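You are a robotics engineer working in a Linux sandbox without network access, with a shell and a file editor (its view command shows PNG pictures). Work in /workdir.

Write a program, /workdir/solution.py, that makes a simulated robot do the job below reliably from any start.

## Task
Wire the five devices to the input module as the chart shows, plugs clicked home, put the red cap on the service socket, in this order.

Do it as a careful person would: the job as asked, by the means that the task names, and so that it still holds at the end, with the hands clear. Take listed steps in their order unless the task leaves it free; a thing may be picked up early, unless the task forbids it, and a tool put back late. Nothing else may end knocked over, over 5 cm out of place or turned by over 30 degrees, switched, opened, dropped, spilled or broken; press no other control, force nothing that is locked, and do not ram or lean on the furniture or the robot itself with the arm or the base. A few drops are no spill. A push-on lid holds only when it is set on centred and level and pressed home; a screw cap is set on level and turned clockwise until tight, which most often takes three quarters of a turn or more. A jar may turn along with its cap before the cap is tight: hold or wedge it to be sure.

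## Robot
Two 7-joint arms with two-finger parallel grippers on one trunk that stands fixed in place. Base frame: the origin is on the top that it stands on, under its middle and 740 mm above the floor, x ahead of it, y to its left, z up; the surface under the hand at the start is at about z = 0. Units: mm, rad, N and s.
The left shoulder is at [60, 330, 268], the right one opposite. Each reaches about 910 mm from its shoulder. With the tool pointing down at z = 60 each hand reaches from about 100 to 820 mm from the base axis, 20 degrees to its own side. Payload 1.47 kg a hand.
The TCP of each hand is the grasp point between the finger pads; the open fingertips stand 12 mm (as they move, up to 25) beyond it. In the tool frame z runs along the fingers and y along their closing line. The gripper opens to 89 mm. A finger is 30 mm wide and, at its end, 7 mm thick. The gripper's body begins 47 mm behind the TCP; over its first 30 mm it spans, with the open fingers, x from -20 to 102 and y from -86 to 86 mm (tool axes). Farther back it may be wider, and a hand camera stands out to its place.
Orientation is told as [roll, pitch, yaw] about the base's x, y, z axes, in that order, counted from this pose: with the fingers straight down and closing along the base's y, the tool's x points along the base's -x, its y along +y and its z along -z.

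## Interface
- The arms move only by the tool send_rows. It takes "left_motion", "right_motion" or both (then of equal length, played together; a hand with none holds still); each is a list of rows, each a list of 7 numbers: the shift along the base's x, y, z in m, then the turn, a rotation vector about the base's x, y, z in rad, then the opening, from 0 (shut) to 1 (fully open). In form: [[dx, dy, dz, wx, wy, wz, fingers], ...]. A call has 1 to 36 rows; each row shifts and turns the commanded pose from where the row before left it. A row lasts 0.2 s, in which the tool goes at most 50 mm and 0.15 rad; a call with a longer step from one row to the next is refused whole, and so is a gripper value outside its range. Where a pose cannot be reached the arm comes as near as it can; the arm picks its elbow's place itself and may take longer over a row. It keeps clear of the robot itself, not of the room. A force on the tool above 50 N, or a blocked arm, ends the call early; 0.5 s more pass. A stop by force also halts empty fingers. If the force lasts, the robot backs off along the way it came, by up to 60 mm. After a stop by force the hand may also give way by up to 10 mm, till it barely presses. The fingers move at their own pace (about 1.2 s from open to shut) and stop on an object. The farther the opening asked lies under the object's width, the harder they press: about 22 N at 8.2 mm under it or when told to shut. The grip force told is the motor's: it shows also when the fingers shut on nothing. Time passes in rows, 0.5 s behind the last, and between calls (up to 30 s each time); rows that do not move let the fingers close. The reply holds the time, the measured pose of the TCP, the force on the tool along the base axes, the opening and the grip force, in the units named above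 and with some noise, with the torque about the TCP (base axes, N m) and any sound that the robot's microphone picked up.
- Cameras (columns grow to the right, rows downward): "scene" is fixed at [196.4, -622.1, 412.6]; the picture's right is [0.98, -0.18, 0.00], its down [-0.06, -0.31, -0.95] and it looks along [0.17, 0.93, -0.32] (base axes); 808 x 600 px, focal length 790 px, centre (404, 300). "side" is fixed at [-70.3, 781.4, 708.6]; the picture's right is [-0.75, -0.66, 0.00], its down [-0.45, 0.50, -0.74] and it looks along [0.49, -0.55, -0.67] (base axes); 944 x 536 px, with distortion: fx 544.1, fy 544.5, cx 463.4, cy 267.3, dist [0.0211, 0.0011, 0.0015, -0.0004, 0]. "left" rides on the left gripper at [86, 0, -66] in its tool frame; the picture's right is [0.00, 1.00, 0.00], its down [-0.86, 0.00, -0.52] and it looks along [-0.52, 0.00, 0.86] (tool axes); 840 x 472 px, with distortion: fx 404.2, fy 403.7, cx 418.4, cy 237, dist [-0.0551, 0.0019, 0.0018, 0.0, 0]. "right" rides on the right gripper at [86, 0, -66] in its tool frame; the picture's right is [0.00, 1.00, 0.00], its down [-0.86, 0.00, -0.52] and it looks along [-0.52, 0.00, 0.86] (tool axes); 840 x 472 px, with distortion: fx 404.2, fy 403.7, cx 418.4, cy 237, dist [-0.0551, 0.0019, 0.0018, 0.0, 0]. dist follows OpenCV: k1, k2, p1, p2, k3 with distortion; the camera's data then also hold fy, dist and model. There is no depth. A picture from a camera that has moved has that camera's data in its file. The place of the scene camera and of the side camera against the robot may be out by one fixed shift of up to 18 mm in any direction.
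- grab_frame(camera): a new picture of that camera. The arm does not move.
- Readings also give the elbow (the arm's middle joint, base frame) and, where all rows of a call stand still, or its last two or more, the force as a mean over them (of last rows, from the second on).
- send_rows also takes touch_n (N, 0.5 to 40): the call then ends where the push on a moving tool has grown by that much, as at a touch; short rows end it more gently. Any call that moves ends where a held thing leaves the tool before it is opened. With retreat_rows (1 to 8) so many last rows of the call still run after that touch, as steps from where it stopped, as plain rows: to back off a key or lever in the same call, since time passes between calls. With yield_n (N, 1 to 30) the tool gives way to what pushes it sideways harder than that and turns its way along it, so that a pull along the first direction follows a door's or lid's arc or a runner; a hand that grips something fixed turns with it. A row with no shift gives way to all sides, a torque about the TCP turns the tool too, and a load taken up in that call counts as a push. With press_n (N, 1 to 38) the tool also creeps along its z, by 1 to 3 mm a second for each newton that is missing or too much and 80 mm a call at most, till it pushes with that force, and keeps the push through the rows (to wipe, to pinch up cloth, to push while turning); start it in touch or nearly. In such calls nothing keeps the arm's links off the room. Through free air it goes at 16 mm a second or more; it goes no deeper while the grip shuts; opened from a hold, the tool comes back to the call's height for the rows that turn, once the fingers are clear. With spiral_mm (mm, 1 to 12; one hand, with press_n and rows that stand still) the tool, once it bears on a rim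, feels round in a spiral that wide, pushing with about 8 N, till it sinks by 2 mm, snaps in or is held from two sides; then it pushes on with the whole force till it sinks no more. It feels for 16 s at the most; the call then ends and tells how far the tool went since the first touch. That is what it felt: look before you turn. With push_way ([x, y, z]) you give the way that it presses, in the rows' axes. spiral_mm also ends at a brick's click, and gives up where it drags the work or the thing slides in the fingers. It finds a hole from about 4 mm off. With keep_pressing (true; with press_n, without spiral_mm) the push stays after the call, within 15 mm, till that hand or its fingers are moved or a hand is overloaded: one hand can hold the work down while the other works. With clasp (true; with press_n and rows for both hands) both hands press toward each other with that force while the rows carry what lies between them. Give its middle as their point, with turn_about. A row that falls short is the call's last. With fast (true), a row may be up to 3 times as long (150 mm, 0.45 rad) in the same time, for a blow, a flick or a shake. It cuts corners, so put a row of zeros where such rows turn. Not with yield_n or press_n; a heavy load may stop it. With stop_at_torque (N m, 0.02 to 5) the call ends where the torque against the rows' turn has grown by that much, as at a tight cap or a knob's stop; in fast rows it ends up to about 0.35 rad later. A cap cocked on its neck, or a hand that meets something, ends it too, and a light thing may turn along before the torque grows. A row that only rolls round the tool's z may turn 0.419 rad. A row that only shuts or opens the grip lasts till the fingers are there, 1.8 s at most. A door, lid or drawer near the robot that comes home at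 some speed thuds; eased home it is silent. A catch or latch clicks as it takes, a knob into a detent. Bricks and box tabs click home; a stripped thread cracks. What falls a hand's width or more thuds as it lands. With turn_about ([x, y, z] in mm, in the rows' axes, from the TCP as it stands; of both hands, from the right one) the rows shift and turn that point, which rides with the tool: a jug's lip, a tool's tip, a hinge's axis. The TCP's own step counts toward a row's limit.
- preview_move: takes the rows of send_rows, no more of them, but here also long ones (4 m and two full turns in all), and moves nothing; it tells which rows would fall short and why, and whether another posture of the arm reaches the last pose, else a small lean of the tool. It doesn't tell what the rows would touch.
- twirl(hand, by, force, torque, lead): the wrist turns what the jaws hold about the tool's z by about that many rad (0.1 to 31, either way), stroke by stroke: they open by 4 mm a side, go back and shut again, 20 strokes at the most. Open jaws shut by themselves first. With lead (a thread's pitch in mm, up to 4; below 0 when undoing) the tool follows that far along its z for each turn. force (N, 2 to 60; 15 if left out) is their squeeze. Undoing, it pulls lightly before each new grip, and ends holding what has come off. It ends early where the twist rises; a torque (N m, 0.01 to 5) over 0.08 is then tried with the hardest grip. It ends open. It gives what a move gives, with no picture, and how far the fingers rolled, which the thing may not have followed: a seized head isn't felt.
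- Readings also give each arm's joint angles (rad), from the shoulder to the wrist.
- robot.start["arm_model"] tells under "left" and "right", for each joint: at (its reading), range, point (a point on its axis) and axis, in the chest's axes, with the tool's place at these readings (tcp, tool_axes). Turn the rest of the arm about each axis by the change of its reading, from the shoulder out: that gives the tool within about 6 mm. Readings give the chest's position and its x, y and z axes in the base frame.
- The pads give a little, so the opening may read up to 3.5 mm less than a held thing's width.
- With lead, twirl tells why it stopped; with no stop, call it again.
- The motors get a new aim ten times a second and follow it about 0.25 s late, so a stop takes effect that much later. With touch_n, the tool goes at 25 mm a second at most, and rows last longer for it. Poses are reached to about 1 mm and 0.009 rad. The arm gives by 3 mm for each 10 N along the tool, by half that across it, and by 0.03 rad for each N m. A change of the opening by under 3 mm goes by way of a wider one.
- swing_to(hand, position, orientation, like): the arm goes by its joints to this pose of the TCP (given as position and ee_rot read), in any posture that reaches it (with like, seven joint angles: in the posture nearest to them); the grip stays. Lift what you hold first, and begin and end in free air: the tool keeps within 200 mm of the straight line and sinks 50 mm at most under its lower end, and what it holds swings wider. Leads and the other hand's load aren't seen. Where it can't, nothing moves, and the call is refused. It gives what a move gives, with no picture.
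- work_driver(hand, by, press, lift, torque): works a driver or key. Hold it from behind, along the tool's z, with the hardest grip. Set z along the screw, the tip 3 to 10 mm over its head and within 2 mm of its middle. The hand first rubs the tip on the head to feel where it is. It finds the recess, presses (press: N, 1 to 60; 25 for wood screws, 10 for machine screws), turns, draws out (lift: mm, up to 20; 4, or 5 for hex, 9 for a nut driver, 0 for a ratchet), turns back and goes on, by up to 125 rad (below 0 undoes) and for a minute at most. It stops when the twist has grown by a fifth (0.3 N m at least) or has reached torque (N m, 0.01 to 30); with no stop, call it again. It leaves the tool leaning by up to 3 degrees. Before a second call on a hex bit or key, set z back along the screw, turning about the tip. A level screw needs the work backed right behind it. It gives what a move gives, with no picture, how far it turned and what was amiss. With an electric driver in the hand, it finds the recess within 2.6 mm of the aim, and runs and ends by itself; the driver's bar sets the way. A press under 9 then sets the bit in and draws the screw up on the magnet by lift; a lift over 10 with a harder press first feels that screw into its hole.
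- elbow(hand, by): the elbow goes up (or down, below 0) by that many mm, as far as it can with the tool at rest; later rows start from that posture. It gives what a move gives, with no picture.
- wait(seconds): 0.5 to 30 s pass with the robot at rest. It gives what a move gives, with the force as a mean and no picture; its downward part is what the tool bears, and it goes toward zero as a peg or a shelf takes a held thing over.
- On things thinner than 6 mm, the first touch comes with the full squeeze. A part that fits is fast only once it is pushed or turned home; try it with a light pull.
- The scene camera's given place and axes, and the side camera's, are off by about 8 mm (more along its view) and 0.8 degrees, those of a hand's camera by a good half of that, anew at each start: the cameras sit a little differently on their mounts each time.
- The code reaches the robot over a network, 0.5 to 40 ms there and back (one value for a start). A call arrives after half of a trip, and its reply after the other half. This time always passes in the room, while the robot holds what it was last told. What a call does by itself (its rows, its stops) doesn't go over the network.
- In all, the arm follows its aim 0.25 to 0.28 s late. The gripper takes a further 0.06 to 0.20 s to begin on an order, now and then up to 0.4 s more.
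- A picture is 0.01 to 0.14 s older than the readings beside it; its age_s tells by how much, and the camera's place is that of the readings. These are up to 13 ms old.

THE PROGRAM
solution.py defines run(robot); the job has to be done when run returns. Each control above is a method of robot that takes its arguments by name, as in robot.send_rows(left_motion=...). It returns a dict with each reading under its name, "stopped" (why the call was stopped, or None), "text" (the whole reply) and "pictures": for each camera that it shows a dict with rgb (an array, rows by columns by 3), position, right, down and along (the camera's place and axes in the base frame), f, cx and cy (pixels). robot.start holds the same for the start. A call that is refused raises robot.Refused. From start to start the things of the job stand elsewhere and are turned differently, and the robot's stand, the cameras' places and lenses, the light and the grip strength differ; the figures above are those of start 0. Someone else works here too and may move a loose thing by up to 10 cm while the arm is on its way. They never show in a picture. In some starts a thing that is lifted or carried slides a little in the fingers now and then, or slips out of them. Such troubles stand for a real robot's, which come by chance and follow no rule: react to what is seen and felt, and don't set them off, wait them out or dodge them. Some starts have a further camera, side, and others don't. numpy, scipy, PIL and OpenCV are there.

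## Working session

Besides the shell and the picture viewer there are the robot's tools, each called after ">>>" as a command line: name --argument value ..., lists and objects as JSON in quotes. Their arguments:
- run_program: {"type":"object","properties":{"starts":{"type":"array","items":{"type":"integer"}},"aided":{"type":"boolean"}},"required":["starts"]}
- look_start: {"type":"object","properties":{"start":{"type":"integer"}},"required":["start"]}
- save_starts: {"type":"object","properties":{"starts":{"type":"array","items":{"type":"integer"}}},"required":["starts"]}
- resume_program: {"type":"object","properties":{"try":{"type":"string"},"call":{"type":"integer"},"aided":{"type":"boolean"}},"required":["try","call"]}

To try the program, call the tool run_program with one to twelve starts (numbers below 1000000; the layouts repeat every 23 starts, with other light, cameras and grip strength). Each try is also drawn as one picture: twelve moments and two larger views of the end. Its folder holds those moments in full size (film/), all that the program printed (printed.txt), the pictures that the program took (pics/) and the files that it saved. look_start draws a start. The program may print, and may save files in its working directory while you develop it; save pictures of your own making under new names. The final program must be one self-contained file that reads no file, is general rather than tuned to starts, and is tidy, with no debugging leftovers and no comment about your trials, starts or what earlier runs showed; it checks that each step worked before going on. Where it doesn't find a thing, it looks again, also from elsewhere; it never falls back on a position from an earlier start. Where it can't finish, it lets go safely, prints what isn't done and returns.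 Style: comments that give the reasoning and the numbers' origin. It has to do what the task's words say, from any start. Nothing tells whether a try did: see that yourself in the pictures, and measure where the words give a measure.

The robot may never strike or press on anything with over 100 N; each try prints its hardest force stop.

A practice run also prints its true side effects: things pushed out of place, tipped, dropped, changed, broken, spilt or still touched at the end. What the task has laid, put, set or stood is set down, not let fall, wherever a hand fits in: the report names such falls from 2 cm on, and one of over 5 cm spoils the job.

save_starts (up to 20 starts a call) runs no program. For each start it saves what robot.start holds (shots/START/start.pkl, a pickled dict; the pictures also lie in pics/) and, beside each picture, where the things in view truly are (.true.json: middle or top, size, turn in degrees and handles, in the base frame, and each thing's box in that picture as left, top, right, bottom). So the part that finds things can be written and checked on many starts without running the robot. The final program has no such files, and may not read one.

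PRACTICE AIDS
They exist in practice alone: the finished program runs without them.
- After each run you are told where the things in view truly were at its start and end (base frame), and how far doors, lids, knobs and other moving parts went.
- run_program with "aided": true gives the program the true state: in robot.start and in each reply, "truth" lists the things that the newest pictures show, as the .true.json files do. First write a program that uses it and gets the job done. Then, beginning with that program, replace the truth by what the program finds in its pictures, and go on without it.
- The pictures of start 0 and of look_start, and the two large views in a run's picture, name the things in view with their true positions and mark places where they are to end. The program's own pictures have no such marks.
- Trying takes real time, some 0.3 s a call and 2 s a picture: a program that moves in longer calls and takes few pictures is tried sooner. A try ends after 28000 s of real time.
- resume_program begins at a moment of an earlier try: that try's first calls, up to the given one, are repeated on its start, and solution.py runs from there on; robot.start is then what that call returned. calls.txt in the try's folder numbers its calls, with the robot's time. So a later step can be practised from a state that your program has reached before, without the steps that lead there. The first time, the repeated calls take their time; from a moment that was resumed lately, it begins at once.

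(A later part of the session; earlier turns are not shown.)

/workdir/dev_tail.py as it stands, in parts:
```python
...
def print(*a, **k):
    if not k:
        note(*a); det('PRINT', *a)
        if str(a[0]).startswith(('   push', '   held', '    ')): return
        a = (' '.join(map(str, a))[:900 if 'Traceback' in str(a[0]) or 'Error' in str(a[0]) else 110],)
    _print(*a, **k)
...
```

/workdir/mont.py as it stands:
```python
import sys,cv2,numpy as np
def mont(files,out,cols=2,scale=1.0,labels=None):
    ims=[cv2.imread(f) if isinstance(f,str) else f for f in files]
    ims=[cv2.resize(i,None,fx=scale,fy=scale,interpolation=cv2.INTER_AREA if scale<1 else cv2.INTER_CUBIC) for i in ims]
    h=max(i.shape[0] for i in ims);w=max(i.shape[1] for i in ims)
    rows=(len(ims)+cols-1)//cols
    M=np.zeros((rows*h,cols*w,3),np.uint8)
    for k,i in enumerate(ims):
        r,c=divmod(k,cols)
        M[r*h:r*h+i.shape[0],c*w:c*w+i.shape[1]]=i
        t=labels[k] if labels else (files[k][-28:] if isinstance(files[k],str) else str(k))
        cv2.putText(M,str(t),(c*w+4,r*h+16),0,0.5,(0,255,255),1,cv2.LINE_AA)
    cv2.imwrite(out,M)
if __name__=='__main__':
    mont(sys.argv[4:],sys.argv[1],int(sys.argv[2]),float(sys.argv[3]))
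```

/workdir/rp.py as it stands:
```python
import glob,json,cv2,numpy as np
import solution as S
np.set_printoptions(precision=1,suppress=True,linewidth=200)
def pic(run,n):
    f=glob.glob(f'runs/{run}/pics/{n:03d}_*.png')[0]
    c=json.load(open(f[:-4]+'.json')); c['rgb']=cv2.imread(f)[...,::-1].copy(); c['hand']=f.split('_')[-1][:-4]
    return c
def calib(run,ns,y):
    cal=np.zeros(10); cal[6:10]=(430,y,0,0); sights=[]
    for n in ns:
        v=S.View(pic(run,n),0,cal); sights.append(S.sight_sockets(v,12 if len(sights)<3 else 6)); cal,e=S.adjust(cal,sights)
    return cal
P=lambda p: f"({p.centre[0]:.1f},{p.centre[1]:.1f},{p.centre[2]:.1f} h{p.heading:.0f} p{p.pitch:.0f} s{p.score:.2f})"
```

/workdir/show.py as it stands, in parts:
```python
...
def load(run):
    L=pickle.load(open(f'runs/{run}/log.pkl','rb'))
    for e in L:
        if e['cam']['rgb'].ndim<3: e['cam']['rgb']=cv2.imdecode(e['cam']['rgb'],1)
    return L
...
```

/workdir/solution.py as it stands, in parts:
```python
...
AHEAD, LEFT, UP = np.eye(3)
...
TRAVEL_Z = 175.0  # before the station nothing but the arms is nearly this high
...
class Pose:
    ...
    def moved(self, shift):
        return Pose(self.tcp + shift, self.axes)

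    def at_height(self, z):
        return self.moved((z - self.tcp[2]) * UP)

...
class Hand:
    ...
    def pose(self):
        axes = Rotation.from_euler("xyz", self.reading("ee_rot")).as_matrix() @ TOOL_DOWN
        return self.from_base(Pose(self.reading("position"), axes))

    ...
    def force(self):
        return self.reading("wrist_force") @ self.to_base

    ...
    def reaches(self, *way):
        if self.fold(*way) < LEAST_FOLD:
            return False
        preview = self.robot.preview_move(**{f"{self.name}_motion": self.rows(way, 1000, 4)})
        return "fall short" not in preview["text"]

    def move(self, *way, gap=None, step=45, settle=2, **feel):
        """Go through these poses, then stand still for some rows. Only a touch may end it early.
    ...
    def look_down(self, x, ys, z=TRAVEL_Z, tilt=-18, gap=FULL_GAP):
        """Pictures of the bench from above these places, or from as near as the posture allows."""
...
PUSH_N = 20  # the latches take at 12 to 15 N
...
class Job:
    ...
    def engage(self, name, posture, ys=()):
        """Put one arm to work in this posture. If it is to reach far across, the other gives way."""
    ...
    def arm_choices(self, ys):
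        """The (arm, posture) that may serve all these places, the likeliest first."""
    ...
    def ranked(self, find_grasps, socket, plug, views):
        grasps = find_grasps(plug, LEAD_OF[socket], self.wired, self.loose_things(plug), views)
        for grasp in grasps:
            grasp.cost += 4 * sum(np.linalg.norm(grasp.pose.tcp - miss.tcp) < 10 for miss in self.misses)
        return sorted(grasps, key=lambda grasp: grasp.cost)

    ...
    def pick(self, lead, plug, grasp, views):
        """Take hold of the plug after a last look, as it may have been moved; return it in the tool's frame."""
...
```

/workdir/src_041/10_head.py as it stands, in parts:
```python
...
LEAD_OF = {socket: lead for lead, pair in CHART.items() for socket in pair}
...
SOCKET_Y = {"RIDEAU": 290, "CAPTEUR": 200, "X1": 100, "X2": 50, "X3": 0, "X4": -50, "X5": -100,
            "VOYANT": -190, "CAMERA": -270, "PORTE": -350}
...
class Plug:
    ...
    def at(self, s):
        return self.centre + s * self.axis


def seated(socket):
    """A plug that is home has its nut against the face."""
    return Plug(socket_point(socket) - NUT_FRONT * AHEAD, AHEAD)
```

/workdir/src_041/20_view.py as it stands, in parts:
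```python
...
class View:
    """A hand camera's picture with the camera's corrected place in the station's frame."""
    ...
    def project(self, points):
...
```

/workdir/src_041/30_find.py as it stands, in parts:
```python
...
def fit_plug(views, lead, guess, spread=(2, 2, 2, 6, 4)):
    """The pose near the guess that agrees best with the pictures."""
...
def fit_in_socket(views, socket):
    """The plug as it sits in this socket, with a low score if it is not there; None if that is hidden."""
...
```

```bash
cd /workdir && cat > ends.py <<'E'
import sys,glob,os,cv2
from mont import mont
runs=sorted(glob.glob(f'runs/{sys.argv[1]}_start*'))
ims=[];lab=[]
for r in runs:
    fs=sorted(glob.glob(r+'/pics/*.png'),key=lambda f:int(os.path.basename(f).split('_')[0]))
    ims.append(cv2.imread(fs[-1])[60:380,90:750]);lab.append(r[-3:])
for extra in sys.argv[2:]:
    ims.append(cv2.imread(f'runs/{extra}/film.png')[620:940,620:1280]);lab.append(extra)
mont(ims,'/tmp/caps.png',4,0.68,lab)
E
python3 ends.py 041 041_start141 041_start150
```

```text
(no output)
```

View /tmp/caps.png

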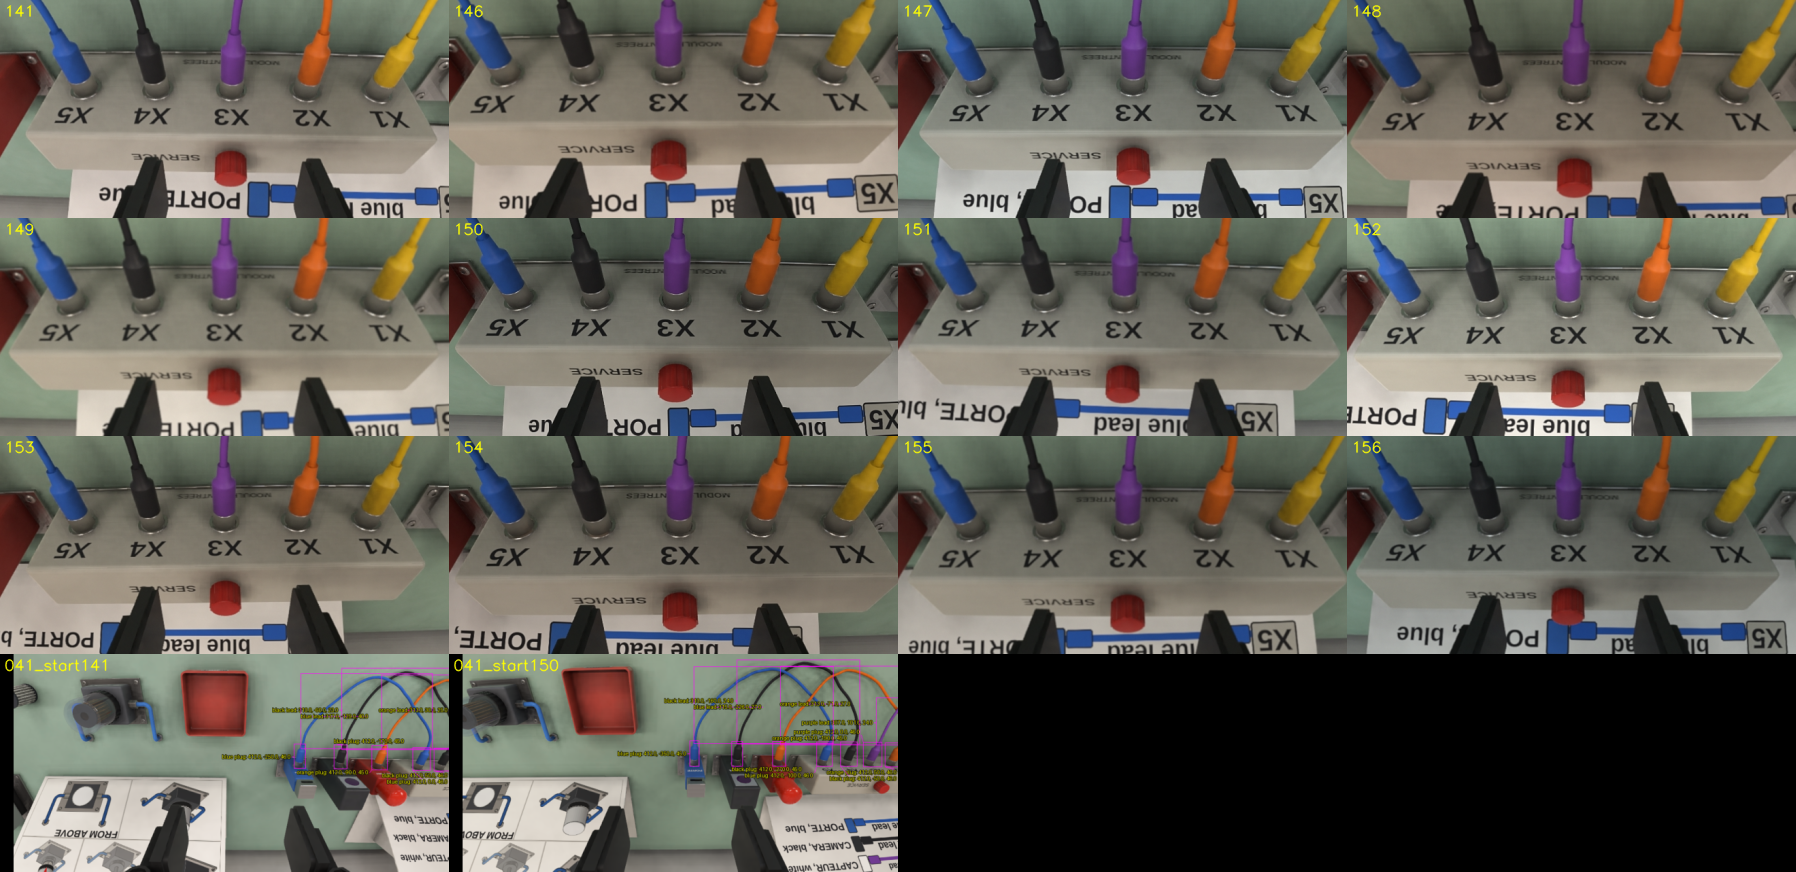

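```bash
cd /workdir && cat > t_blue.py <<'E'
from rp import *
import os
run='041_start141'
ns=[k for k in sorted(int(os.path.basename(f).split('_')[0]) for f in glob.glob(f'runs/{run}/pics/*_right.png')) if k]
cal=calib(run,ns[:4],100)
vs=[(n,S.View(pic(run,n),88.7,cal)) for n in ns[-10:]]
vs=[(n,v) for n,v in vs if abs(v.tcp[1]+270)<60 and v.tcp[2]>160 and abs(v.tool_axes[0,2])<0.05]
print([n for n,v in vs],'free fit',P(S.fit_plug([v for n,v in vs],'blue',S.seated('PORTE'),(3,3,3,15,6))),'home would be (-17.5,-350,45 h0)')
E
python3 t_blue.py
```

```text
numpy/_core/fromnumeric.py:3860: RuntimeWarning: Mean of empty slice.
  return _methods._mean(a, axis=axis, dtype=dtype,
numpy/_core/_methods.py:144: RuntimeWarning: invalid value encountered in scalar divide
  ret = ret.dtype.type(ret / rcount)
Traceback (most recent call last):
  File "/workdir/t_blue.py", line 8, in <module>
    print([n for n,v in vs],'free fit',P(S.fit_plug([v for n,v in vs],'blue',S.seated('PORTE'),(3,3,3,15,6))),'home would be (-17.5,-350,45 h0)')
                                         ~~~~~~~~~~^^^^^^^^^^^^^^^^^^^^^^^^^^^^^^^^^^^^^^^^^^^^^^^^^^^^^^^^^
  File "/workdir/solution.py", line 448, in fit_plug
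    return Plug(pose[:3], pointing(*pose[3:]), match(pose[None], 1.3)[0])
                                               ~~~~~~~~~~~~~~~~~~~~~~^^^
IndexError: invalid index to scalar variable.
```

>>> run_program --starts '[157,158,159,160,161,162,163,164,165,166,167,168]'

```text
start 157: the program ran to its end; ended at 469 s after 314 calls; force stops 0; side effects: none; picture: runs/042_start157/film.png
truly, at the start (base frame, mm): yellow lead middle [247.0, 412.0, 3.0]; yellow plug middle [372.0, 410.0, 8.0], turned -111.0 degrees; yellow plug middle [340.0, 328.0, 8.0], turned -111.0 degrees; orange lead middle [222.0, 80.0, 3.0]; orange plug middle [338.0, 128.0, 8.0], turned -87.0 degrees; orange plug middle [340.0, 41.0, 8.0], turned -88.0 degrees; purple lead middle [240.0, 126.0, 4.0]; purple plug middle [353.0, 180.0, 8.0], turned -85.0 degrees; purple plug middle [361.0, 92.0, 8.0], turned -85.0 degrees; black lead middle [240.0, -32.0, 3.0]; black plug middle [364.0, -17.0, 8.0], turned -104.0 degrees; black plug middle [343.0, -102.0, 8.0], turned -104.0 degrees; blue lead middle [183.0, -168.0, 3.0]; blue plug middle [308.0, -169.0, 8.0], turned -111.0 degrees; blue plug middle [277.0, -251.0, 8.0], turned -111.0 degrees; service socket middle [452.0, 100.0, 90.0], turned -90.0 degrees
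truly, at the end (base frame, mm): yellow lead middle [305.0, 294.0, 24.0]; yellow plug middle [412.0, 390.0, 46.0], turned -89.0 degrees; yellow plug middle [412.0, 200.0, 45.0], turned -90.0 degrees; orange lead middle [313.0, 30.0, 28.0]; orange plug middle [412.0, 150.0, 46.0], turned -90.0 degrees; orange plug middle [412.0, -90.0, 46.0], turned -90.0 degrees; purple lead middle [306.0, 200.0, 26.0]; purple plug middle [412.0, 300.0, 46.0], turned -90.0 degrees; purple plug middle [412.0, 100.0, 45.0], turned -90.0 degrees; black lead middle [310.0, -60.0, 24.0]; black plug middle [412.0, 50.0, 46.0], turned -89.0 degrees; black plug middle [412.0, -170.0, 45.0], turned -90.0 degrees; blue lead middle [315.0, -126.0, 28.0]; blue plug middle [412.0, 0.0, 46.0], turned -89.0 degrees; blue plug middle [412.0, -250.0, 45.0], turned -90.0 degrees; service socket middle [452.0, 100.0, 90.0], turned -90.0 degrees
All ten plugs are home and the cap is on.

start 158: the program ran to its end; ended at 492 s after 310 calls; force stops 0; side effects: none; picture: runs/042_start158/film.png
truly, at the start (base frame, mm): yellow lead middle [220.0, 522.0, 3.0]; yellow plug middle [344.0, 537.0, 8.0], turned -104.0 degrees; yellow plug middle [323.0, 451.0, 8.0], turned -104.0 degrees; orange lead middle [248.0, 252.0, 3.0]; orange plug middle [374.0, 255.0, 8.0], turned -106.0 degrees; orange plug middle [343.0, 173.0, 8.0], turned -110.0 degrees; purple lead middle [220.0, 329.0, 5.0]; purple plug middle [320.0, 403.0, 8.0], turned -70.0 degrees; purple plug middle [341.0, 331.0, 8.0], turned -73.0 degrees; black lead middle [252.0, 65.0, 3.0]; black plug middle [369.0, 111.0, 8.0], turned -89.0 degrees; black plug middle [370.0, 24.0, 8.0], turned -89.0 degrees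; blue lead middle [200.0, -83.0, 3.0]; blue plug middle [293.0, 0.0, 8.0], turned -69.0 degrees; blue plug middle [325.0, -82.0, 8.0], turned -69.0 degrees; service socket middle [452.0, 250.0, 90.0], turned -90.0 degrees
truly, at the end (base frame, mm): yellow lead middle [305.0, 444.0, 25.0]; yellow plug middle [412.0, 540.0, 46.0], turned -89.0 degrees; yellow plug middle [412.0, 350.0, 46.0], turned -90.0 degrees; orange lead middle [313.0, 180.0, 27.0]; orange plug middle [412.0, 300.0, 46.0], turned -90.0 degrees; orange plug middle [412.0, 60.0, 45.0], turned -90.0 degrees; purple lead middle [306.0, 350.0, 26.0]; purple plug middle [412.0, 450.0, 46.0], turned -89.0 degrees; purple plug middle [412.0, 250.0, 46.0], turned -91.0 degrees; black lead middle [310.0, 90.0, 24.0]; black plug middle [412.0, 200.0, 46.0], turned -90.0 degrees; black plug middle [412.0, -20.0, 45.0], turned -90.0 degrees; blue lead middle [315.0, 26.0, 29.0]; blue plug middle [412.0, 150.0, 46.0], turned -90.0 degrees; blue plug middle [412.0, -100.0, 45.0], turned -90.0 degrees; service socket middle [452.0, 250.0, 90.0], turned -90.0 degrees
All ten plugs are home and the cap is on.

start 159: the program ran to its end; ended at 555 s after 382 calls; force stops 0; side effects: none; picture: runs/042_start159/film.png
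truly, at the start (base frame, mm): yellow lead middle [238.0, 280.0, 3.0]; yellow plug middle [362.0, 295.0, 8.0], turned -104.0 degrees; yellow plug middle [340.0, 209.0, 8.0], turned -104.0 degrees; orange lead middle [249.0, -25.0, 3.0]; orange plug middle [366.0, 22.0, 8.0], turned -89.0 degrees; orange plug middle [366.0, -67.0, 8.0], turned -88.0 degrees; purple lead middle [248.0, -7.0, 4.0]; purple plug middle [355.0, 63.0, 8.0], turned -78.0 degrees; purple plug middle [369.0, -25.0, 8.0], turned -78.0 degrees; black lead middle [205.0, -166.0, 3.0]; black plug middle [323.0, -124.0, 8.0], turned -91.0 degrees; black plug middle [321.0, -212.0, 8.0], turned -91.0 degrees; blue lead middle [253.0, -380.0, 3.0]; blue plug middle [337.0, -289.0, 8.0], turned -63.0 degrees; blue plug middle [377.0, -367.0, 8.0], turned -63.0 degrees; service socket middle [452.0, 0.0, 90.0], turned -90.0 degrees
truly, at the end (base frame, mm): yellow lead middle [305.0, 195.0, 23.0]; yellow plug middle [412.0, 290.0, 45.0], turned -90.0 degrees; yellow plug middle [412.0, 100.0, 45.0], turned -90.0 degrees; orange lead middle [313.0, -70.0, 25.0]; orange plug middle [412.0, 50.0, 45.0], turned -90.0 degrees; orange plug middle [412.0, -190.0, 45.0], turned -90.0 degrees; purple lead middle [306.0, 102.0, 27.0]; purple plug middle [413.0, 200.0, 45.0], turned -90.0 degrees; purple plug middle [412.0, 0.0, 46.0], turned -91.0 degrees; black lead middle [310.0, -161.0, 24.0]; black plug middle [412.0, -50.0, 45.0], turned -90.0 degrees; black plug middle [412.0, -270.0, 46.0], turned -89.0 degrees; blue lead middle [315.0, -227.0, 30.0]; blue plug middle [412.0, -100.0, 46.0], turned -90.0 degrees; blue plug middle [412.0, -350.0, 46.0], turned -90.0 degrees; service socket middle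 [452.0, 0.0, 90.0], turned -90.0 degrees
Setback: stopped in row 8 (right hand): the held thing left the tool; the commanded pose is now the measured one.
All ten plugs are home and the cap is on.

start 160: the program ran to its end; ended at 574 s after 379 calls; force stops 1, the hardest at 50 N; side effects: none; picture: runs/042_start160/film.png
truly, at the start (base frame, mm): yellow lead middle [232.0, 305.0, 3.0]; yellow plug middle [317.0, 398.0, 8.0], turned -63.0 degrees; yellow plug middle [356.0, 319.0, 8.0], turned -63.0 degrees; orange lead middle [248.0, 63.0, 4.0]; orange plug middle [365.0, 108.0, 8.0], turned -90.0 degrees; orange plug middle [365.0, 20.0, 8.0], turned -90.0 degrees; purple lead middle [220.0, 90.0, 3.0]; purple plug middle [329.0, 152.0, 8.0], turned -81.0 degrees; purple plug middle [343.0, 65.0, 8.0], turned -81.0 degrees; black lead middle [238.0, -70.0, 3.0]; black plug middle [352.0, -17.0, 8.0], turned -86.0 degrees; black plug middle [358.0, -105.0, 8.0], turned -86.0 degrees; blue lead middle [204.0, -202.0, 3.0]; blue plug middle [317.0, -147.0, 8.0], turned -85.0 degrees; blue plug middle [325.0, -235.0, 8.0], turned -85.0 degrees; service socket middle [452.0, 100.0, 90.0], turned -90.0 degrees
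truly, at the end (base frame, mm): yellow lead middle [305.0, 294.0, 24.0]; yellow plug middle [413.0, 390.0, 45.0], turned -90.0 degrees; yellow plug middle [412.0, 200.0, 46.0], turned -91.0 degrees; orange lead middle [312.0, 31.0, 27.0]; orange plug middle [412.0, 150.0, 45.0], turned -90.0 degrees; orange plug middle [412.0, -90.0, 46.0], turned -90.0 degrees; purple lead middle [306.0, 201.0, 25.0]; purple plug middle [412.0, 300.0, 46.0], turned -90.0 degrees; purple plug middle [412.0, 100.0, 46.0], turned -90.0 degrees; black lead middle [311.0, -67.0, 26.0]; black plug middle [412.0, 50.0, 46.0], turned -90.0 degrees; black plug middle [412.0, -170.0, 46.0], turned -90.0 degrees; blue lead middle [315.0, -126.0, 27.0]; blue plug middle [412.0, 0.0, 45.0], turned -89.0 degrees; blue plug middle [412.0, -250.0, 46.0], turned -90.0 degrees; service socket middle [452.0, 100.0, 90.0], turned -90.0 degrees
Setback: what the fingers held has slipped.
Setback: stopped in row 9 (left hand): the force on the tool passed its limit at 50 N (the readings are from after the stop); the commanded pose is now the measured one.
All ten plugs are home and the cap is on.

start 161: the program ran to its end; ended at 514 s after 333 calls; force stops 0; side effects: none; picture: runs/042_start161/film.png
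truly, at the start (base frame, mm): yellow lead middle [182.0, 536.0, 3.0]; yellow plug middle [306.0, 546.0, 8.0], turned -106.0 degrees; yellow plug middle [282.0, 461.0, 8.0], turned -106.0 degrees; orange lead middle [260.0, 315.0, 4.0]; orange plug middle [380.0, 350.0, 8.0], turned -89.0 degrees; orange plug middle [373.0, 271.0, 8.0], turned -93.0 degrees; purple lead middle [260.0, 340.0, 3.0]; purple plug middle [362.0, 401.0, 8.0], turned -80.0 degrees; purple plug middle [389.0, 316.0, 8.0], turned -85.0 degrees; black lead middle [155.0, 177.0, 3.0]; black plug middle [272.0, 222.0, 8.0], turned -90.0 degrees; black plug middle [272.0, 134.0, 8.0], turned -90.0 degrees; blue lead middle [248.0, -7.0, 3.0]; blue plug middle [372.0, 5.0, 8.0], turned -105.0 degrees; blue plug middle [349.0, -80.0, 8.0], turned -105.0 degrees; service socket middle [452.0, 250.0, 90.0], turned -90.0 degrees
truly, at the end (base frame, mm): yellow lead middle [305.0, 444.0, 25.0]; yellow plug middle [412.0, 540.0, 46.0], turned -89.0 degrees; yellow plug middle [412.0, 350.0, 46.0], turned -90.0 degrees; orange lead middle [312.0, 181.0, 29.0]; orange plug middle [412.0, 300.0, 46.0], turned -90.0 degrees; orange plug middle [412.0, 60.0, 46.0], turned -90.0 degrees; purple lead middle [307.0, 350.0, 24.0]; purple plug middle [412.0, 450.0, 46.0], turned -89.0 degrees; purple plug middle [412.0, 250.0, 45.0], turned -90.0 degrees; black lead middle [310.0, 90.0, 24.0]; black plug middle [412.0, 200.0, 45.0], turned -90.0 degrees; black plug middle [412.0, -20.0, 46.0], turned -90.0 degrees; blue lead middle [315.0, 25.0, 28.0]; blue plug middle [412.0, 150.0, 45.0], turned -90.0 degrees; blue plug middle [412.0, -100.0, 46.0], turned -90.0 degrees; service socket middle [452.0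, 250.0, 90.0], turned -90.0 degrees
All ten plugs are home and the cap is on.

start 162: the program ran to its end; ended at 428 s after 284 calls; force stops 0; side effects: none; picture: runs/042_start162/film.png
truly, at the start (base frame, mm): yellow lead middle [241.0, 303.0, 3.0]; yellow plug middle [337.0, 384.0, 8.0], turned -71.0 degrees; yellow plug middle [366.0, 301.0, 8.0], turned -71.0 degrees; orange lead middle [236.0, 200.0, 6.0]; orange plug middle [363.0, 212.0, 8.0], turned -98.0 degrees; orange plug middle [337.0, 139.0, 8.0], turned -107.0 degrees; purple lead middle [247.0, 193.0, 3.0]; purple plug middle [351.0, 253.0, 8.0], turned -81.0 degrees; purple plug middle [375.0, 167.0, 8.0], turned -86.0 degrees; black lead middle [201.0, 77.0, 3.0]; black plug middle [325.0, 59.0, 8.0], turned -117.0 degrees; black plug middle [283.0, -15.0, 8.0], turned -121.0 degrees; blue lead middle [242.0, -196.0, 3.0]; blue plug middle [358.0, -150.0, 8.0], turned -89.0 degrees; blue plug middle [360.0, -238.0, 8.0], turned -89.0 degrees; service socket middle [452.0, 100.0, 90.0], turned -90.0 degrees
truly, at the end (base frame, mm): yellow lead middle [305.0, 294.0, 25.0]; yellow plug middle [412.0, 390.0, 46.0], turned -89.0 degrees; yellow plug middle [412.0, 200.0, 46.0], turned -90.0 degrees; orange lead middle [312.0, 30.0, 29.0]; orange plug middle [412.0, 150.0, 46.0], turned -90.0 degrees; orange plug middle [412.0, -90.0, 46.0], turned -89.0 degrees; purple lead middle [307.0, 200.0, 24.0]; purple plug middle [412.0, 300.0, 46.0], turned -90.0 degrees; purple plug middle [412.0, 100.0, 45.0], turned -90.0 degrees; black lead middle [310.0, -60.0, 24.0]; black plug middle [412.0, 50.0, 46.0], turned -90.0 degrees; black plug middle [412.0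, -170.0, 46.0], turned -90.0 degrees; blue lead middle [316.0, -125.0, 24.0]; blue plug middle [412.0, 0.0, 46.0], turned -90.0 degrees; blue plug middle [412.0, -250.0, 45.0], turned -90.0 degrees; service socket middle [452.0, 100.0, 90.0], turned -90.0 degrees
All ten plugs are home and the cap is on.

start 163: the program ran to its end; ended at 543 s after 354 calls; force stops 0; side effects: none; picture: runs/042_start163/film.png
truly, at the start (base frame, mm): yellow lead middle [257.0, 429.0, 3.0]; yellow plug middle [382.0, 425.0, 8.0], turned -113.0 degrees; yellow plug middle [348.0, 344.0, 8.0], turned -113.0 degrees; orange lead middle [237.0, 157.0, 4.0]; orange plug middle [358.0, 193.0, 8.0], turned -89.0 degrees; orange plug middle [350.0, 111.0, 8.0], turned -96.0 degrees; purple lead middle [259.0, 191.0, 3.0]; purple plug middle [371.0, 240.0, 8.0], turned -95.0 degrees; purple plug middle [380.0, 150.0, 8.0], turned -86.0 degrees; black lead middle [177.0, -30.0, 3.0]; black plug middle [298.0, 1.0, 8.0], turned -96.0 degrees; black plug middle [289.0, -86.0, 8.0], turned -96.0 degrees; blue lead middle [185.0, -176.0, 3.0]; blue plug middle [309.0, -178.0, 8.0], turned -111.0 degrees; blue plug middle [277.0, -259.0, 8.0], turned -111.0 degrees; service socket middle [452.0, 100.0, 90.0], turned -90.0 degrees
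truly, at the end (base frame, mm): yellow lead middle [305.0, 294.0, 24.0]; yellow plug middle [412.0, 390.0, 46.0], turned -89.0 degrees; yellow plug middle [412.0, 200.0, 46.0], turned -91.0 degrees; orange lead middle [313.0, 30.0, 27.0]; orange plug middle [412.0, 150.0, 45.0], turned -90.0 degrees; orange plug middle [412.0, -90.0, 46.0], turned -90.0 degrees; purple lead middle [307.0, 200.0, 24.0]; purple plug middle [412.0, 300.0, 46.0], turned -90.0 degrees; purple plug middle [412.0, 100.0, 45.0], turned -90.0 degrees; black lead middle [310.0, -60.0, 24.0]; black plug middle [412.0, 50.0, 46.0], turned -90.0 degrees; black plug middle [412.0, -170.0, 46.0], turned -90.0 degrees; blue lead middle [316.0, -126.0, 27.0]; blue plug middle [412.0, 0.0, 46.0], turned -89.0 degrees; blue plug middle [412.0, -250.0, 46.0], turned -90.0 degrees; service socket middle [452.0, 100.0, 90.0], turned -90.0 degrees
Setback: the plug does not go into CAPTEUR.
All ten plugs are home and the cap is on.

start 164: the program ran to its end; ended at 474 s after 301 calls; force stops 0; side effects: none; picture: runs/042_start164/film.png
truly, at the start (base frame, mm): yellow lead middle [253.0, 343.0, 3.0]; yellow plug middle [363.0, 402.0, 8.0], turned -83.0 degrees; yellow plug middle [374.0, 314.0, 8.0], turned -83.0 degrees; orange lead middle [251.0, 28.0, 3.0]; orange plug middle [342.0, 114.0, 8.0], turned -67.0 degrees; orange plug middle [376.0, 33.0, 8.0], turned -67.0 degrees; purple lead middle [229.0, 242.0, 3.0]; purple plug middle [352.0, 265.0, 8.0], turned -100.0 degrees; purple plug middle [336.0, 178.0, 8.0], turned -100.0 degrees; black lead middle [229.0, -83.0, 3.0]; black plug middle [338.0, -21.0, 8.0], turned -81.0 degrees; black plug middle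 [351.0, -108.0, 8.0], turned -81.0 degrees; blue lead middle [176.0, -126.0, 5.0]; blue plug middle [296.0, -161.0, 8.0], turned -128.0 degrees; blue plug middle [243.0, -231.0, 8.0], turned -127.0 degrees; service socket middle [452.0, 100.0, 90.0], turned -90.0 degrees
truly, at the end (base frame, mm): yellow lead middle [305.0, 293.0, 24.0]; yellow plug middle [413.0, 390.0, 45.0], turned -90.0 degrees; yellow plug middle [412.0, 200.0, 46.0], turned -90.0 degrees; orange lead middle [313.0, 30.0, 26.0]; orange plug middle [412.0, 150.0, 45.0], turned -90.0 degrees; orange plug middle [412.0, -90.0, 46.0], turned -90.0 degrees; purple lead middle [307.0, 200.0, 25.0]; purple plug middle [412.0, 300.0, 46.0], turned -89.0 degrees; purple plug middle [412.0, 100.0, 46.0], turned -91.0 degrees; black lead middle [310.0, -60.0, 24.0]; black plug middle [412.0, 50.0, 46.0], turned -91.0 degrees; black plug middle [412.0, -170.0, 45.0], turned -90.0 degrees; blue lead middle [314.0, -126.0, 30.0]; blue plug middle [412.0, -1.0, 46.0], turned -89.0 degrees; blue plug middle [412.0, -250.0, 46.0], turned -90.0 degrees; service socket middle [452.0, 100.0, 90.0], turned -90.0 degrees
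All ten plugs are home and the cap is on.

start 165: the program ran to its end; ended at 483 s after 323 calls; force stops 0; side effects: none; picture: runs/042_start165/film.png
truly, at the start (base frame, mm): yellow lead middle [259.0, 285.0, 3.0]; yellow plug middle [373.0, 335.0, 8.0], turned -87.0 degrees; yellow plug middle [378.0, 247.0, 8.0], turned -87.0 degrees; orange lead middle [225.0, -5.0, 4.0]; orange plug middle [346.0, 19.0, 8.0], turned -99.0 degrees; orange plug middle [334.0, -70.0, 8.0], turned -100.0 degrees; purple lead middle [254.0, 29.0, 3.0]; purple plug middle [371.0, 71.0, 8.0], turned -91.0 degrees; purple plug middle [371.0, -18.0, 8.0], turned -92.0 degrees; black lead middle [198.0, -119.0, 3.0]; black plug middle [323.0, -116.0, 8.0], turned -109.0 degrees; black plug middle [294.0, -199.0, 8.0], turned -109.0 degrees; blue lead middle [241.0, -307.0, 3.0]; blue plug middle [359.0, -268.0, 8.0], turned -92.0 degrees; blue plug middle [356.0, -356.0, 8.0], turned -92.0 degrees; service socket middle [452.0, 0.0, 90.0], turned -90.0 degrees
truly, at the end (base frame, mm): yellow lead middle [305.0, 194.0, 24.0]; yellow plug middle [412.0, 290.0, 46.0], turned -90.0 degrees; yellow plug middle [412.0, 100.0, 45.0], turned -91.0 degrees; orange lead middle [312.0, -70.0, 29.0]; orange plug middle [412.0, 50.0, 46.0], turned -90.0 degrees; orange plug middle [412.0, -190.0, 45.0], turned -90.0 degrees; purple lead middle [307.0, 101.0, 24.0]; purple plug middle [412.0, 200.0, 46.0], turned -90.0 degrees; purple plug middle [412.0, 0.0, 46.0], turned -90.0 degrees; black lead middle [310.0, -160.0, 24.0]; black plug middle [412.0, -50.0, 46.0], turned -90.0 degrees; black plug middle [412.0, -270.0, 45.0], turned -90.0 degrees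; blue lead middle [314.0, -226.0, 30.0]; blue plug middle [412.0, -100.0, 46.0], turned -89.0 degrees; blue plug middle [412.0, -350.0, 46.0], turned -90.0 degrees; service socket middle [452.0, 0.0, 90.0], turned -90.0 degrees
All ten plugs are home and the cap is on.

start 166: the program ran to its end; ended at 531 s after 345 calls; force stops 0; side effects: none; picture: runs/042_start166/film.png
truly, at the start (base frame, mm): yellow lead middle [218.0, 411.0, 3.0]; yellow plug middle [342.0, 401.0, 8.0], turned -115.0 degrees; yellow plug middle [305.0, 322.0, 8.0], turned -115.0 degrees; orange lead middle [242.0, 26.0, 3.0]; orange plug middle [339.0, 106.0, 8.0], turned -71.0 degrees; orange plug middle [367.0, 22.0, 8.0], turned -71.0 degrees; purple lead middle [230.0, 250.0, 3.0]; purple plug middle [353.0, 272.0, 8.0], turned -100.0 degrees; purple plug middle [337.0, 186.0, 8.0], turned -100.0 degrees; black lead middle [252.0, -92.0, 3.0]; black plug middle [364.0, -37.0, 8.0], turned -84.0 degrees; black plug middle [373.0, -124.0, 8.0], turned -84.0 degrees; blue lead middle [165.0, -203.0, 3.0]; blue plug middle [282.0, -162.0, 8.0], turned -91.0 degrees; blue plug middle [280.0, -250.0, 8.0], turned -91.0 degrees; service socket middle [452.0, 100.0, 90.0], turned -90.0 degrees
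truly, at the end (base frame, mm): yellow lead middle [305.0, 294.0, 24.0]; yellow plug middle [413.0, 390.0, 45.0], turned -90.0 degrees; yellow plug middle [412.0, 200.0, 46.0], turned -91.0 degrees; orange lead middle [313.0, 33.0, 22.0]; orange plug middle [412.0, 150.0, 45.0], turned -90.0 degrees; orange plug middle [411.0, -89.0, 45.0], turned -94.0 degrees; purple lead middle [307.0, 201.0, 25.0]; purple plug middle [412.0, 300.0, 46.0], turned -90.0 degrees; purple plug middle [412.0, 100.0, 46.0], turned -91.0 degrees; black lead middle [309.0, -63.0, 26.0]; black plug middle [412.0, 50.0, 46.0], turned -90.0 degrees; black plug middle [412.0, -170.0, 46.0], turned -90.0 degrees; blue lead middle [316.0, -126.0, 27.0]; blue plug middle [412.0, 0.0, 46.0], turned -89.0 degrees; blue plug middle [412.0, -250.0, 45.0], turned -89.0 degrees; service socket middle [452.0, 100.0, 90.0], turned -90.0 degrees
Setback: something is in the fingers' way to the black plug.
Setback: something is in the fingers' way to the black plug.
All ten plugs are home and the cap is on.

start 167: the program ran to its end; ended at 438 s after 291 calls; force stops 1, the hardest at 50 N; side effects: none; picture: runs/042_start167/film.png
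truly, at the start (base frame, mm): yellow lead middle [238.0, 323.0, 3.0]; yellow plug middle [323.0, 415.0, 8.0], turned -64.0 degrees; yellow plug middle [362.0, 336.0, 8.0], turned -64.0 degrees; orange lead middle [219.0, 79.0, 4.0]; orange plug middle [343.0, 110.0, 8.0], turned -93.0 degrees; orange plug middle [327.0, 24.0, 8.0], turned -96.0 degrees; purple lead middle [257.0, 131.0, 3.0]; purple plug middle [378.0, 162.0, 8.0], turned -96.0 degrees; purple plug middle [369.0, 75.0, 8.0], turned -96.0 degrees; black lead middle [225.0, -88.0, 3.0]; black plug middle [338.0, -35.0, 8.0], turned -86.0 degrees; black plug middle [345.0, -122.0, 8.0], turned -86.0 degrees; blue lead middle [256.0, -295.0, 3.0]; blue plug middle [338.0, -200.0, 8.0], turned -61.0 degrees; blue plug middle [380.0, -277.0, 8.0], turned -61.0 degrees; service socket middle [452.0, 100.0, 90.0], turned -90.0 degrees
truly, at the end (base frame, mm): yellow lead middle [305.0, 294.0, 25.0]; yellow plug middle [412.0, 391.0, 46.0], turned -89.0 degrees; yellow plug middle [412.0, 200.0, 46.0], turned -90.0 degrees; orange lead middle [312.0, 30.0, 29.0]; orange plug middle [412.0, 150.0, 46.0], turned -90.0 degrees; orange plug middle [412.0, -90.0, 45.0], turned -90.0 degrees; purple lead middle [306.0, 201.0, 25.0]; purple plug middle [412.0, 300.0, 46.0], turned -90.0 degrees; purple plug middle [412.0, 100.0, 46.0], turned -91.0 degrees; black lead middle [310.0, -59.0, 25.0]; black plug middle [412.0, 50.0, 46.0], turned -90.0 degrees; black plug middle [412.0, -170.0, 46.0], turned -91.0 degrees; blue lead middle [315.0, -126.0, 29.0]; blue plug middle [412.0, 0.0, 46.0], turned -90.0 degrees; blue plug middle [412.0, -250.0, 45.0], turned -90.0 degrees; service socket middle [452.0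, 100.0, 90.0], turned -90.0 degrees
All ten plugs are home and the cap is on.

start 168: the program ran to its end; ended at 596 s after 403 calls; force stops 0; side effects: none; picture: runs/042_start168/film.png
truly, at the start (base frame, mm): yellow lead middle [193.0, 214.0, 4.0]; yellow plug middle [294.0, 287.0, 8.0], turned -74.0 degrees; yellow plug middle [317.0, 203.0, 8.0], turned -75.0 degrees; orange lead middle [205.0, -25.0, 3.0]; orange plug middle [326.0, 7.0, 8.0], turned -96.0 degrees; orange plug middle [317.0, -81.0, 8.0], turned -96.0 degrees; purple lead middle [231.0, 142.0, 4.0]; purple plug middle [355.0, 148.0, 8.0], turned -108.0 degrees; purple plug middle [328.0, 64.0, 8.0], turned -109.0 degrees; black lead middle [206.0, -187.0, 3.0]; black plug middle [320.0, -137.0, 8.0], turned -87.0 degrees; black plug middle [325.0, -224.0, 8.0], turned -87.0 degrees; blue lead middle [228.0, -316.0, 3.0]; blue plug middle [346.0, -277.0, 8.0], turned -93.0 degrees; blue plug middle [342.0, -365.0, 8.0], turned -93.0 degrees; service socket middle [452.0, 0.0, 90.0], turned -90.0 degrees
truly, at the end (base frame, mm): yellow lead middle [306.0, 188.0, 24.0]; yellow plug middle [413.0, 290.0, 45.0], turned -90.0 degrees; yellow plug middle [412.0, 100.0, 46.0], turned -90.0 degrees; orange lead middle [313.0, -69.0, 26.0]; orange plug middle [412.0, 50.0, 46.0], turned -90.0 degrees; orange plug middle [412.0, -190.0, 46.0], turned -90.0 degrees; purple lead middle [307.0, 103.0, 25.0]; purple plug middle [412.0, 200.0, 45.0], turned -90.0 degrees; purple plug middle [412.0, 0.0, 46.0], turned -90.0 degrees; black lead middle [310.0, -160.0, 24.0]; black plug middle [412.0, -50.0, 46.0], turned -89.0 degrees; black plug middle [412.0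, -270.0, 46.0], turned -90.0 degrees; blue lead middle [314.0, -226.0, 31.0]; blue plug middle [412.0, -100.0, 46.0], turned -89.0 degrees; blue plug middle [412.0, -350.0, 46.0], turned -90.0 degrees; service socket middle [452.0, 0.0, 90.0], turned -90.0 degrees
Setback: the fingers missed the yellow cable.
All ten plugs are home and the cap is on.
```

```bash
cd /workdir && cat > t_blue.py <<'E'
from rp import *
import os
from mont import mont
ims=[];lab=[]
for run,y0,socket in (('041_start141',100,'PORTE'),('041_start151',150,'X4'),('042_start166',100,'VOYANT'),('042_start157',100,'VOYANT')):
    num=lambda h:[k for k in sorted(int(os.path.basename(f).split('_')[0]) for f in glob.glob(f'runs/{run}/pics/*_{h}.png')) if k]
    cal={h:calib(run,num(h)[:4],y0) for h in('left','right')}
    vs=[]
    for n in num('*')[-12:]:
        c=pic(run,n); v=S.View(c,88.7,cal[c['hand']])
        if abs(v.tcp[1]-S.SOCKET_Y[socket])<130 and abs(v.tcp[0]+75)<12 and abs(v.tool_axes[0,2])<0.1: vs.append((n,v))
    V=[v for n,v in vs]
    print(run,socket,[n for n,v in vs])
    if not V: print([(n,S.View(pic(run,n),88.7,cal[pic(run,n)['hand']]).tcp) for n in num('*')[-12:]]); continue
    p=S.fit_in_socket(V,socket)
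    print('   free',P(S.fit_plug(V,S.LEAD_OF[socket],S.seated(socket),(3,3,3,15,6))),'out',round(p.stands_out,2))
    for n,v in vs:
        u,w=v.project(S.seated(socket).at(5)[None])[0]
        ims.append(cv2.getRectSubPix(v.rgb[...,::-1].copy(),(110,130),(float(u),float(w))));lab.append(f'{run[-3:]} {socket}')
mont(ims,'/tmp/pm.png',8,2.0,lab)
E
python3 t_blue.py; python3 ends.py 042
```

```text
041_start141 PORTE []
[(355, array([-130.4, -347.8,  234.7])), (357, array([-133.2, -230.8,  234.3])), (359, array([-129.2, -113.4,  235. ])), (364, array([-135. , -437.9,  172.8])), (366, array([-133. , -370.3,  174.2])), (368, array([-132.5, -492.3,  174.2])), (371, array([-206.6, -390.5,   83.3])), (385, array([ -77.9, -459.7,  172.2])), (387, array([ -77.1, -388.2,  174.1])), (390, array([ -26.7, -423.5,   81.4])), (395, array([ 21.5,  -1.7, 141. ])), (405, array([-22.1,  -0.3, 140.1]))]
041_start151 X4 [311, 313]
   free (-18.5,-49.9,46.5 h0 p-1 s0.73) out 0.89
042_start166 VOYANT [351, 353]
   free (-19.5,-189.1,45.6 h-5 p2 s0.76) out 1.52
042_start157 VOYANT [328, 330]
   free (-18.8,-191.3,47.6 h-1 p0 s0.76) out 0.55
```

View /tmp/pm.png

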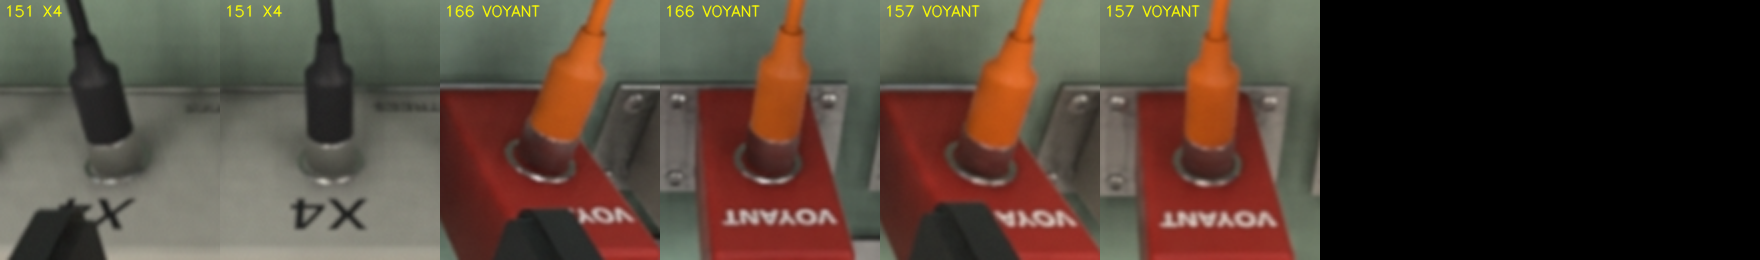

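View /tmp/caps.png

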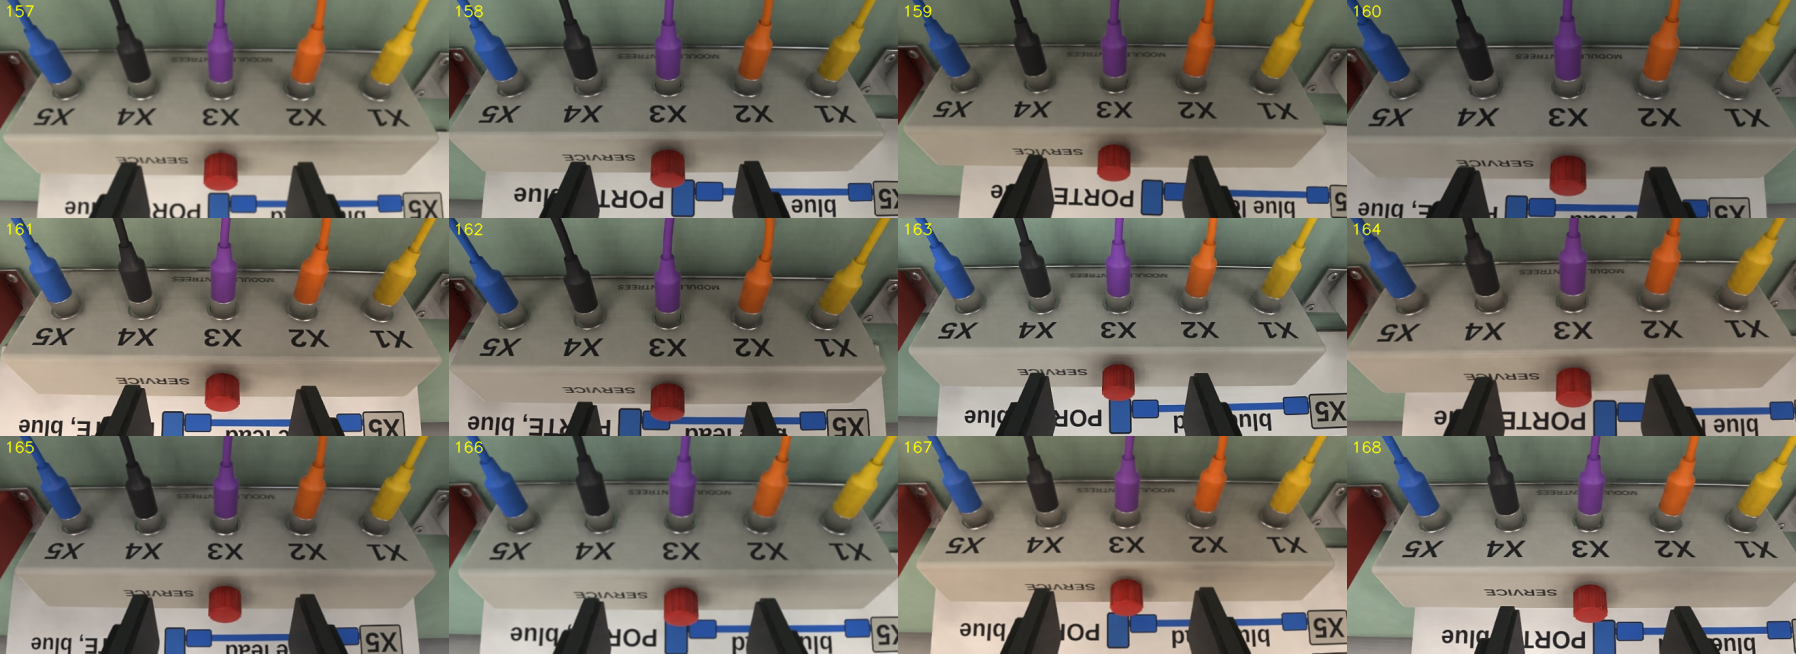

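```bash
cd /workdir && cp solution.py solution_042.bak && md5sum solution_042.bak && cat > mk_latch.py <<'E'
# writes a throw-away solution.py that tests one plug's latch at the end of an earlier try
import sys,os,shutil
shutil.copy('solution_042.bak','solution.py')
from rp import *
cases={}
for run,y0,socket in (('042_start166',100,'VOYANT'),('041_start151',150,'X4'),('040_start139',100,'X5'),('040_start145',0,'X1')):
    num=lambda h:[k for k in sorted(int(os.path.basename(f).split('_')[0]) for f in glob.glob(f'runs/{run}/pics/*_{h}.png')) if k]
    cases[round(pic(run,num('right')[0])['f'],1)]=(socket,{h:calib(run,num(h)[:4],y0).tolist() for h in('left','right')})
    print(run,open(f'runs/{run}/calls.txt').read().split('\n')[-2])
assert len(cases)==4
open('solution.py','a').write('''

CASES=%r
def run(robot):
    f=robot.grab_frame(camera="right")["pictures"]["right"]["f"]
    socket,cal=CASES[min(CASES,key=lambda k:abs(k-f))]
    job=Job(robot); lead=LEAD_OF[socket]
    for h in cal: job.hands[h].calibration=np.array(cal[h])
    job.wired=set(SOCKET_Y)-{socket}
    y=SOCKET_Y[socket]
    job.engage(*job.arm_choices((y,))[0]); hand=job.hand
    views=hand.look_down(-75,(y-45,y+45),tilt=0)
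    for s in SOCKET_Y:
        if abs(SOCKET_Y[s]-y)<=100:
            p=fit_in_socket(views,s); print(s,"out",round(p.stands_out,2),"lean",round(p.heading,1),"<--"*(s==socket))
    plug=fit_in_socket(views,socket)
    grasp=next(g for g in job.ranked(plug_grasps,socket,plug,views) if g.pluggable and hand.reaches(g.pose.at_height(TRAVEL_Z),g.pose))
    sounds=lambda:[l for l in hand.reply["text"].splitlines() if l.startswith("heard")]
    job.pick(lead,plug,grasp,views); print("gripped",sounds(),len(hand.pops)); start=hand.pose
    hand.move(hand.pose.moved(25*AHEAD),step=0.8,settle=0,touch_n=PUSH_N); print("pressed",hand.force.round(1),sounds())
    hand.move(start,step=2)
    for d in (2,4,6,9,13):
        hand.move(start.moved(-d*AHEAD),step=1); print("pulled",d,hand.force.round(1),sounds())
'''%cases)
E
python3 mk_latch.py && python3 - <<'E'
from rp import *
import os
run='041_start141'
ns=[k for k in sorted(int(os.path.basename(f).split('_')[0]) for f in glob.glob(f'runs/{run}/pics/*_right.png')) if k]
cal=calib(run,ns[:4],100)
print('141 blue at PORTE',P(S.fit_plug([S.View(pic(run,n),g,cal) for n,g in((385,88.7),(387,88.7),(390,30))],'blue',S.seated('PORTE'),(3,3,3,15,6))))
E
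```

```text
14c9583a594c301fe17b9abf53f13d0f  solution_042.bak
042_start166 345 531.0 s send_rows
041_start151 310 480.8 s send_rows
040_start139 291 441.7 s send_rows
040_start145 462 716.7 s send_rowsTraceback (most recent call last):
  File "/workdir/mk_latch.py", line 10, in <module>
    assert len(cases)==4
           ^^^^^^^^^^^^^
AssertionError
```

```bash
cd /workdir && python3 - <<'E'
from rp import *
for run in ('042_start166','041_start151','040_start139','040_start145'):
    for cam in('right','scene'):
        c=json.load(open(f'runs/{run}/pics/000_{cam}.json')); print(run,cam,c['f'],c['cx'],c['position'])
E
sed -i "s|cases\[round(pic(run,num('right')\[0\])\['f'\],1)\]|cases[json.load(open(f'runs/{run}/pics/000_scene.json'))['position'][1]]|; s|f=robot.grab_frame(camera=\"right\")\[\"pictures\"\]\[\"right\"\]\[\"f\"\]|f=robot.grab_frame(camera=\"scene\")[\"pictures\"][\"scene\"][\"position\"][1]|" mk_latch.py && python3 mk_latch.py && python3 - <<'E'
from rp import *
import os
run='041_start141'
ns=[k for k in sorted(int(os.path.basename(f).split('_')[0]) for f in glob.glob(f'runs/{run}/pics/*_right.png')) if k]
cal=calib(run,ns[:4],100)
print('141 blue at PORTE',P(S.fit_plug([S.View(pic(run,n),g,cal) for n,g in((385,88.7),(387,88.7),(390,30))],'blue',S.seated('PORTE'),(3,3,3,15,6))))
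E
```

```text
042_start166 right 404.2 418.4 [276.3, -144.3, 433.7]
042_start166 scene 678.2 404.0 [-117.7, -344.3, 803.1]
041_start151 right 404.2 418.4 [232.5, -36.1, 449.9]
041_start151 scene 797.2 404.0 [82.2, 805.5, 623.5]
040_start139 right 404.2 418.4 [344.9, -168.9, 347.1]
040_start139 scene 796.9 404.0 [-129.5, -401.4, 835.6]
040_start145 right 404.2 418.4 [228.7, -231.2, 440.1]
040_start145 scene 693.2 404.0 [169.9, 685.2, 603.1]
042_start166 345 531.0 s send_rows
041_start151 310 480.8 s send_rows
040_start139 291 441.7 s send_rows
040_start145 462 716.7 s send_rows
141 blue at PORTE (-19.7,-349.9,46.6 h-1 p0 s0.63)
```

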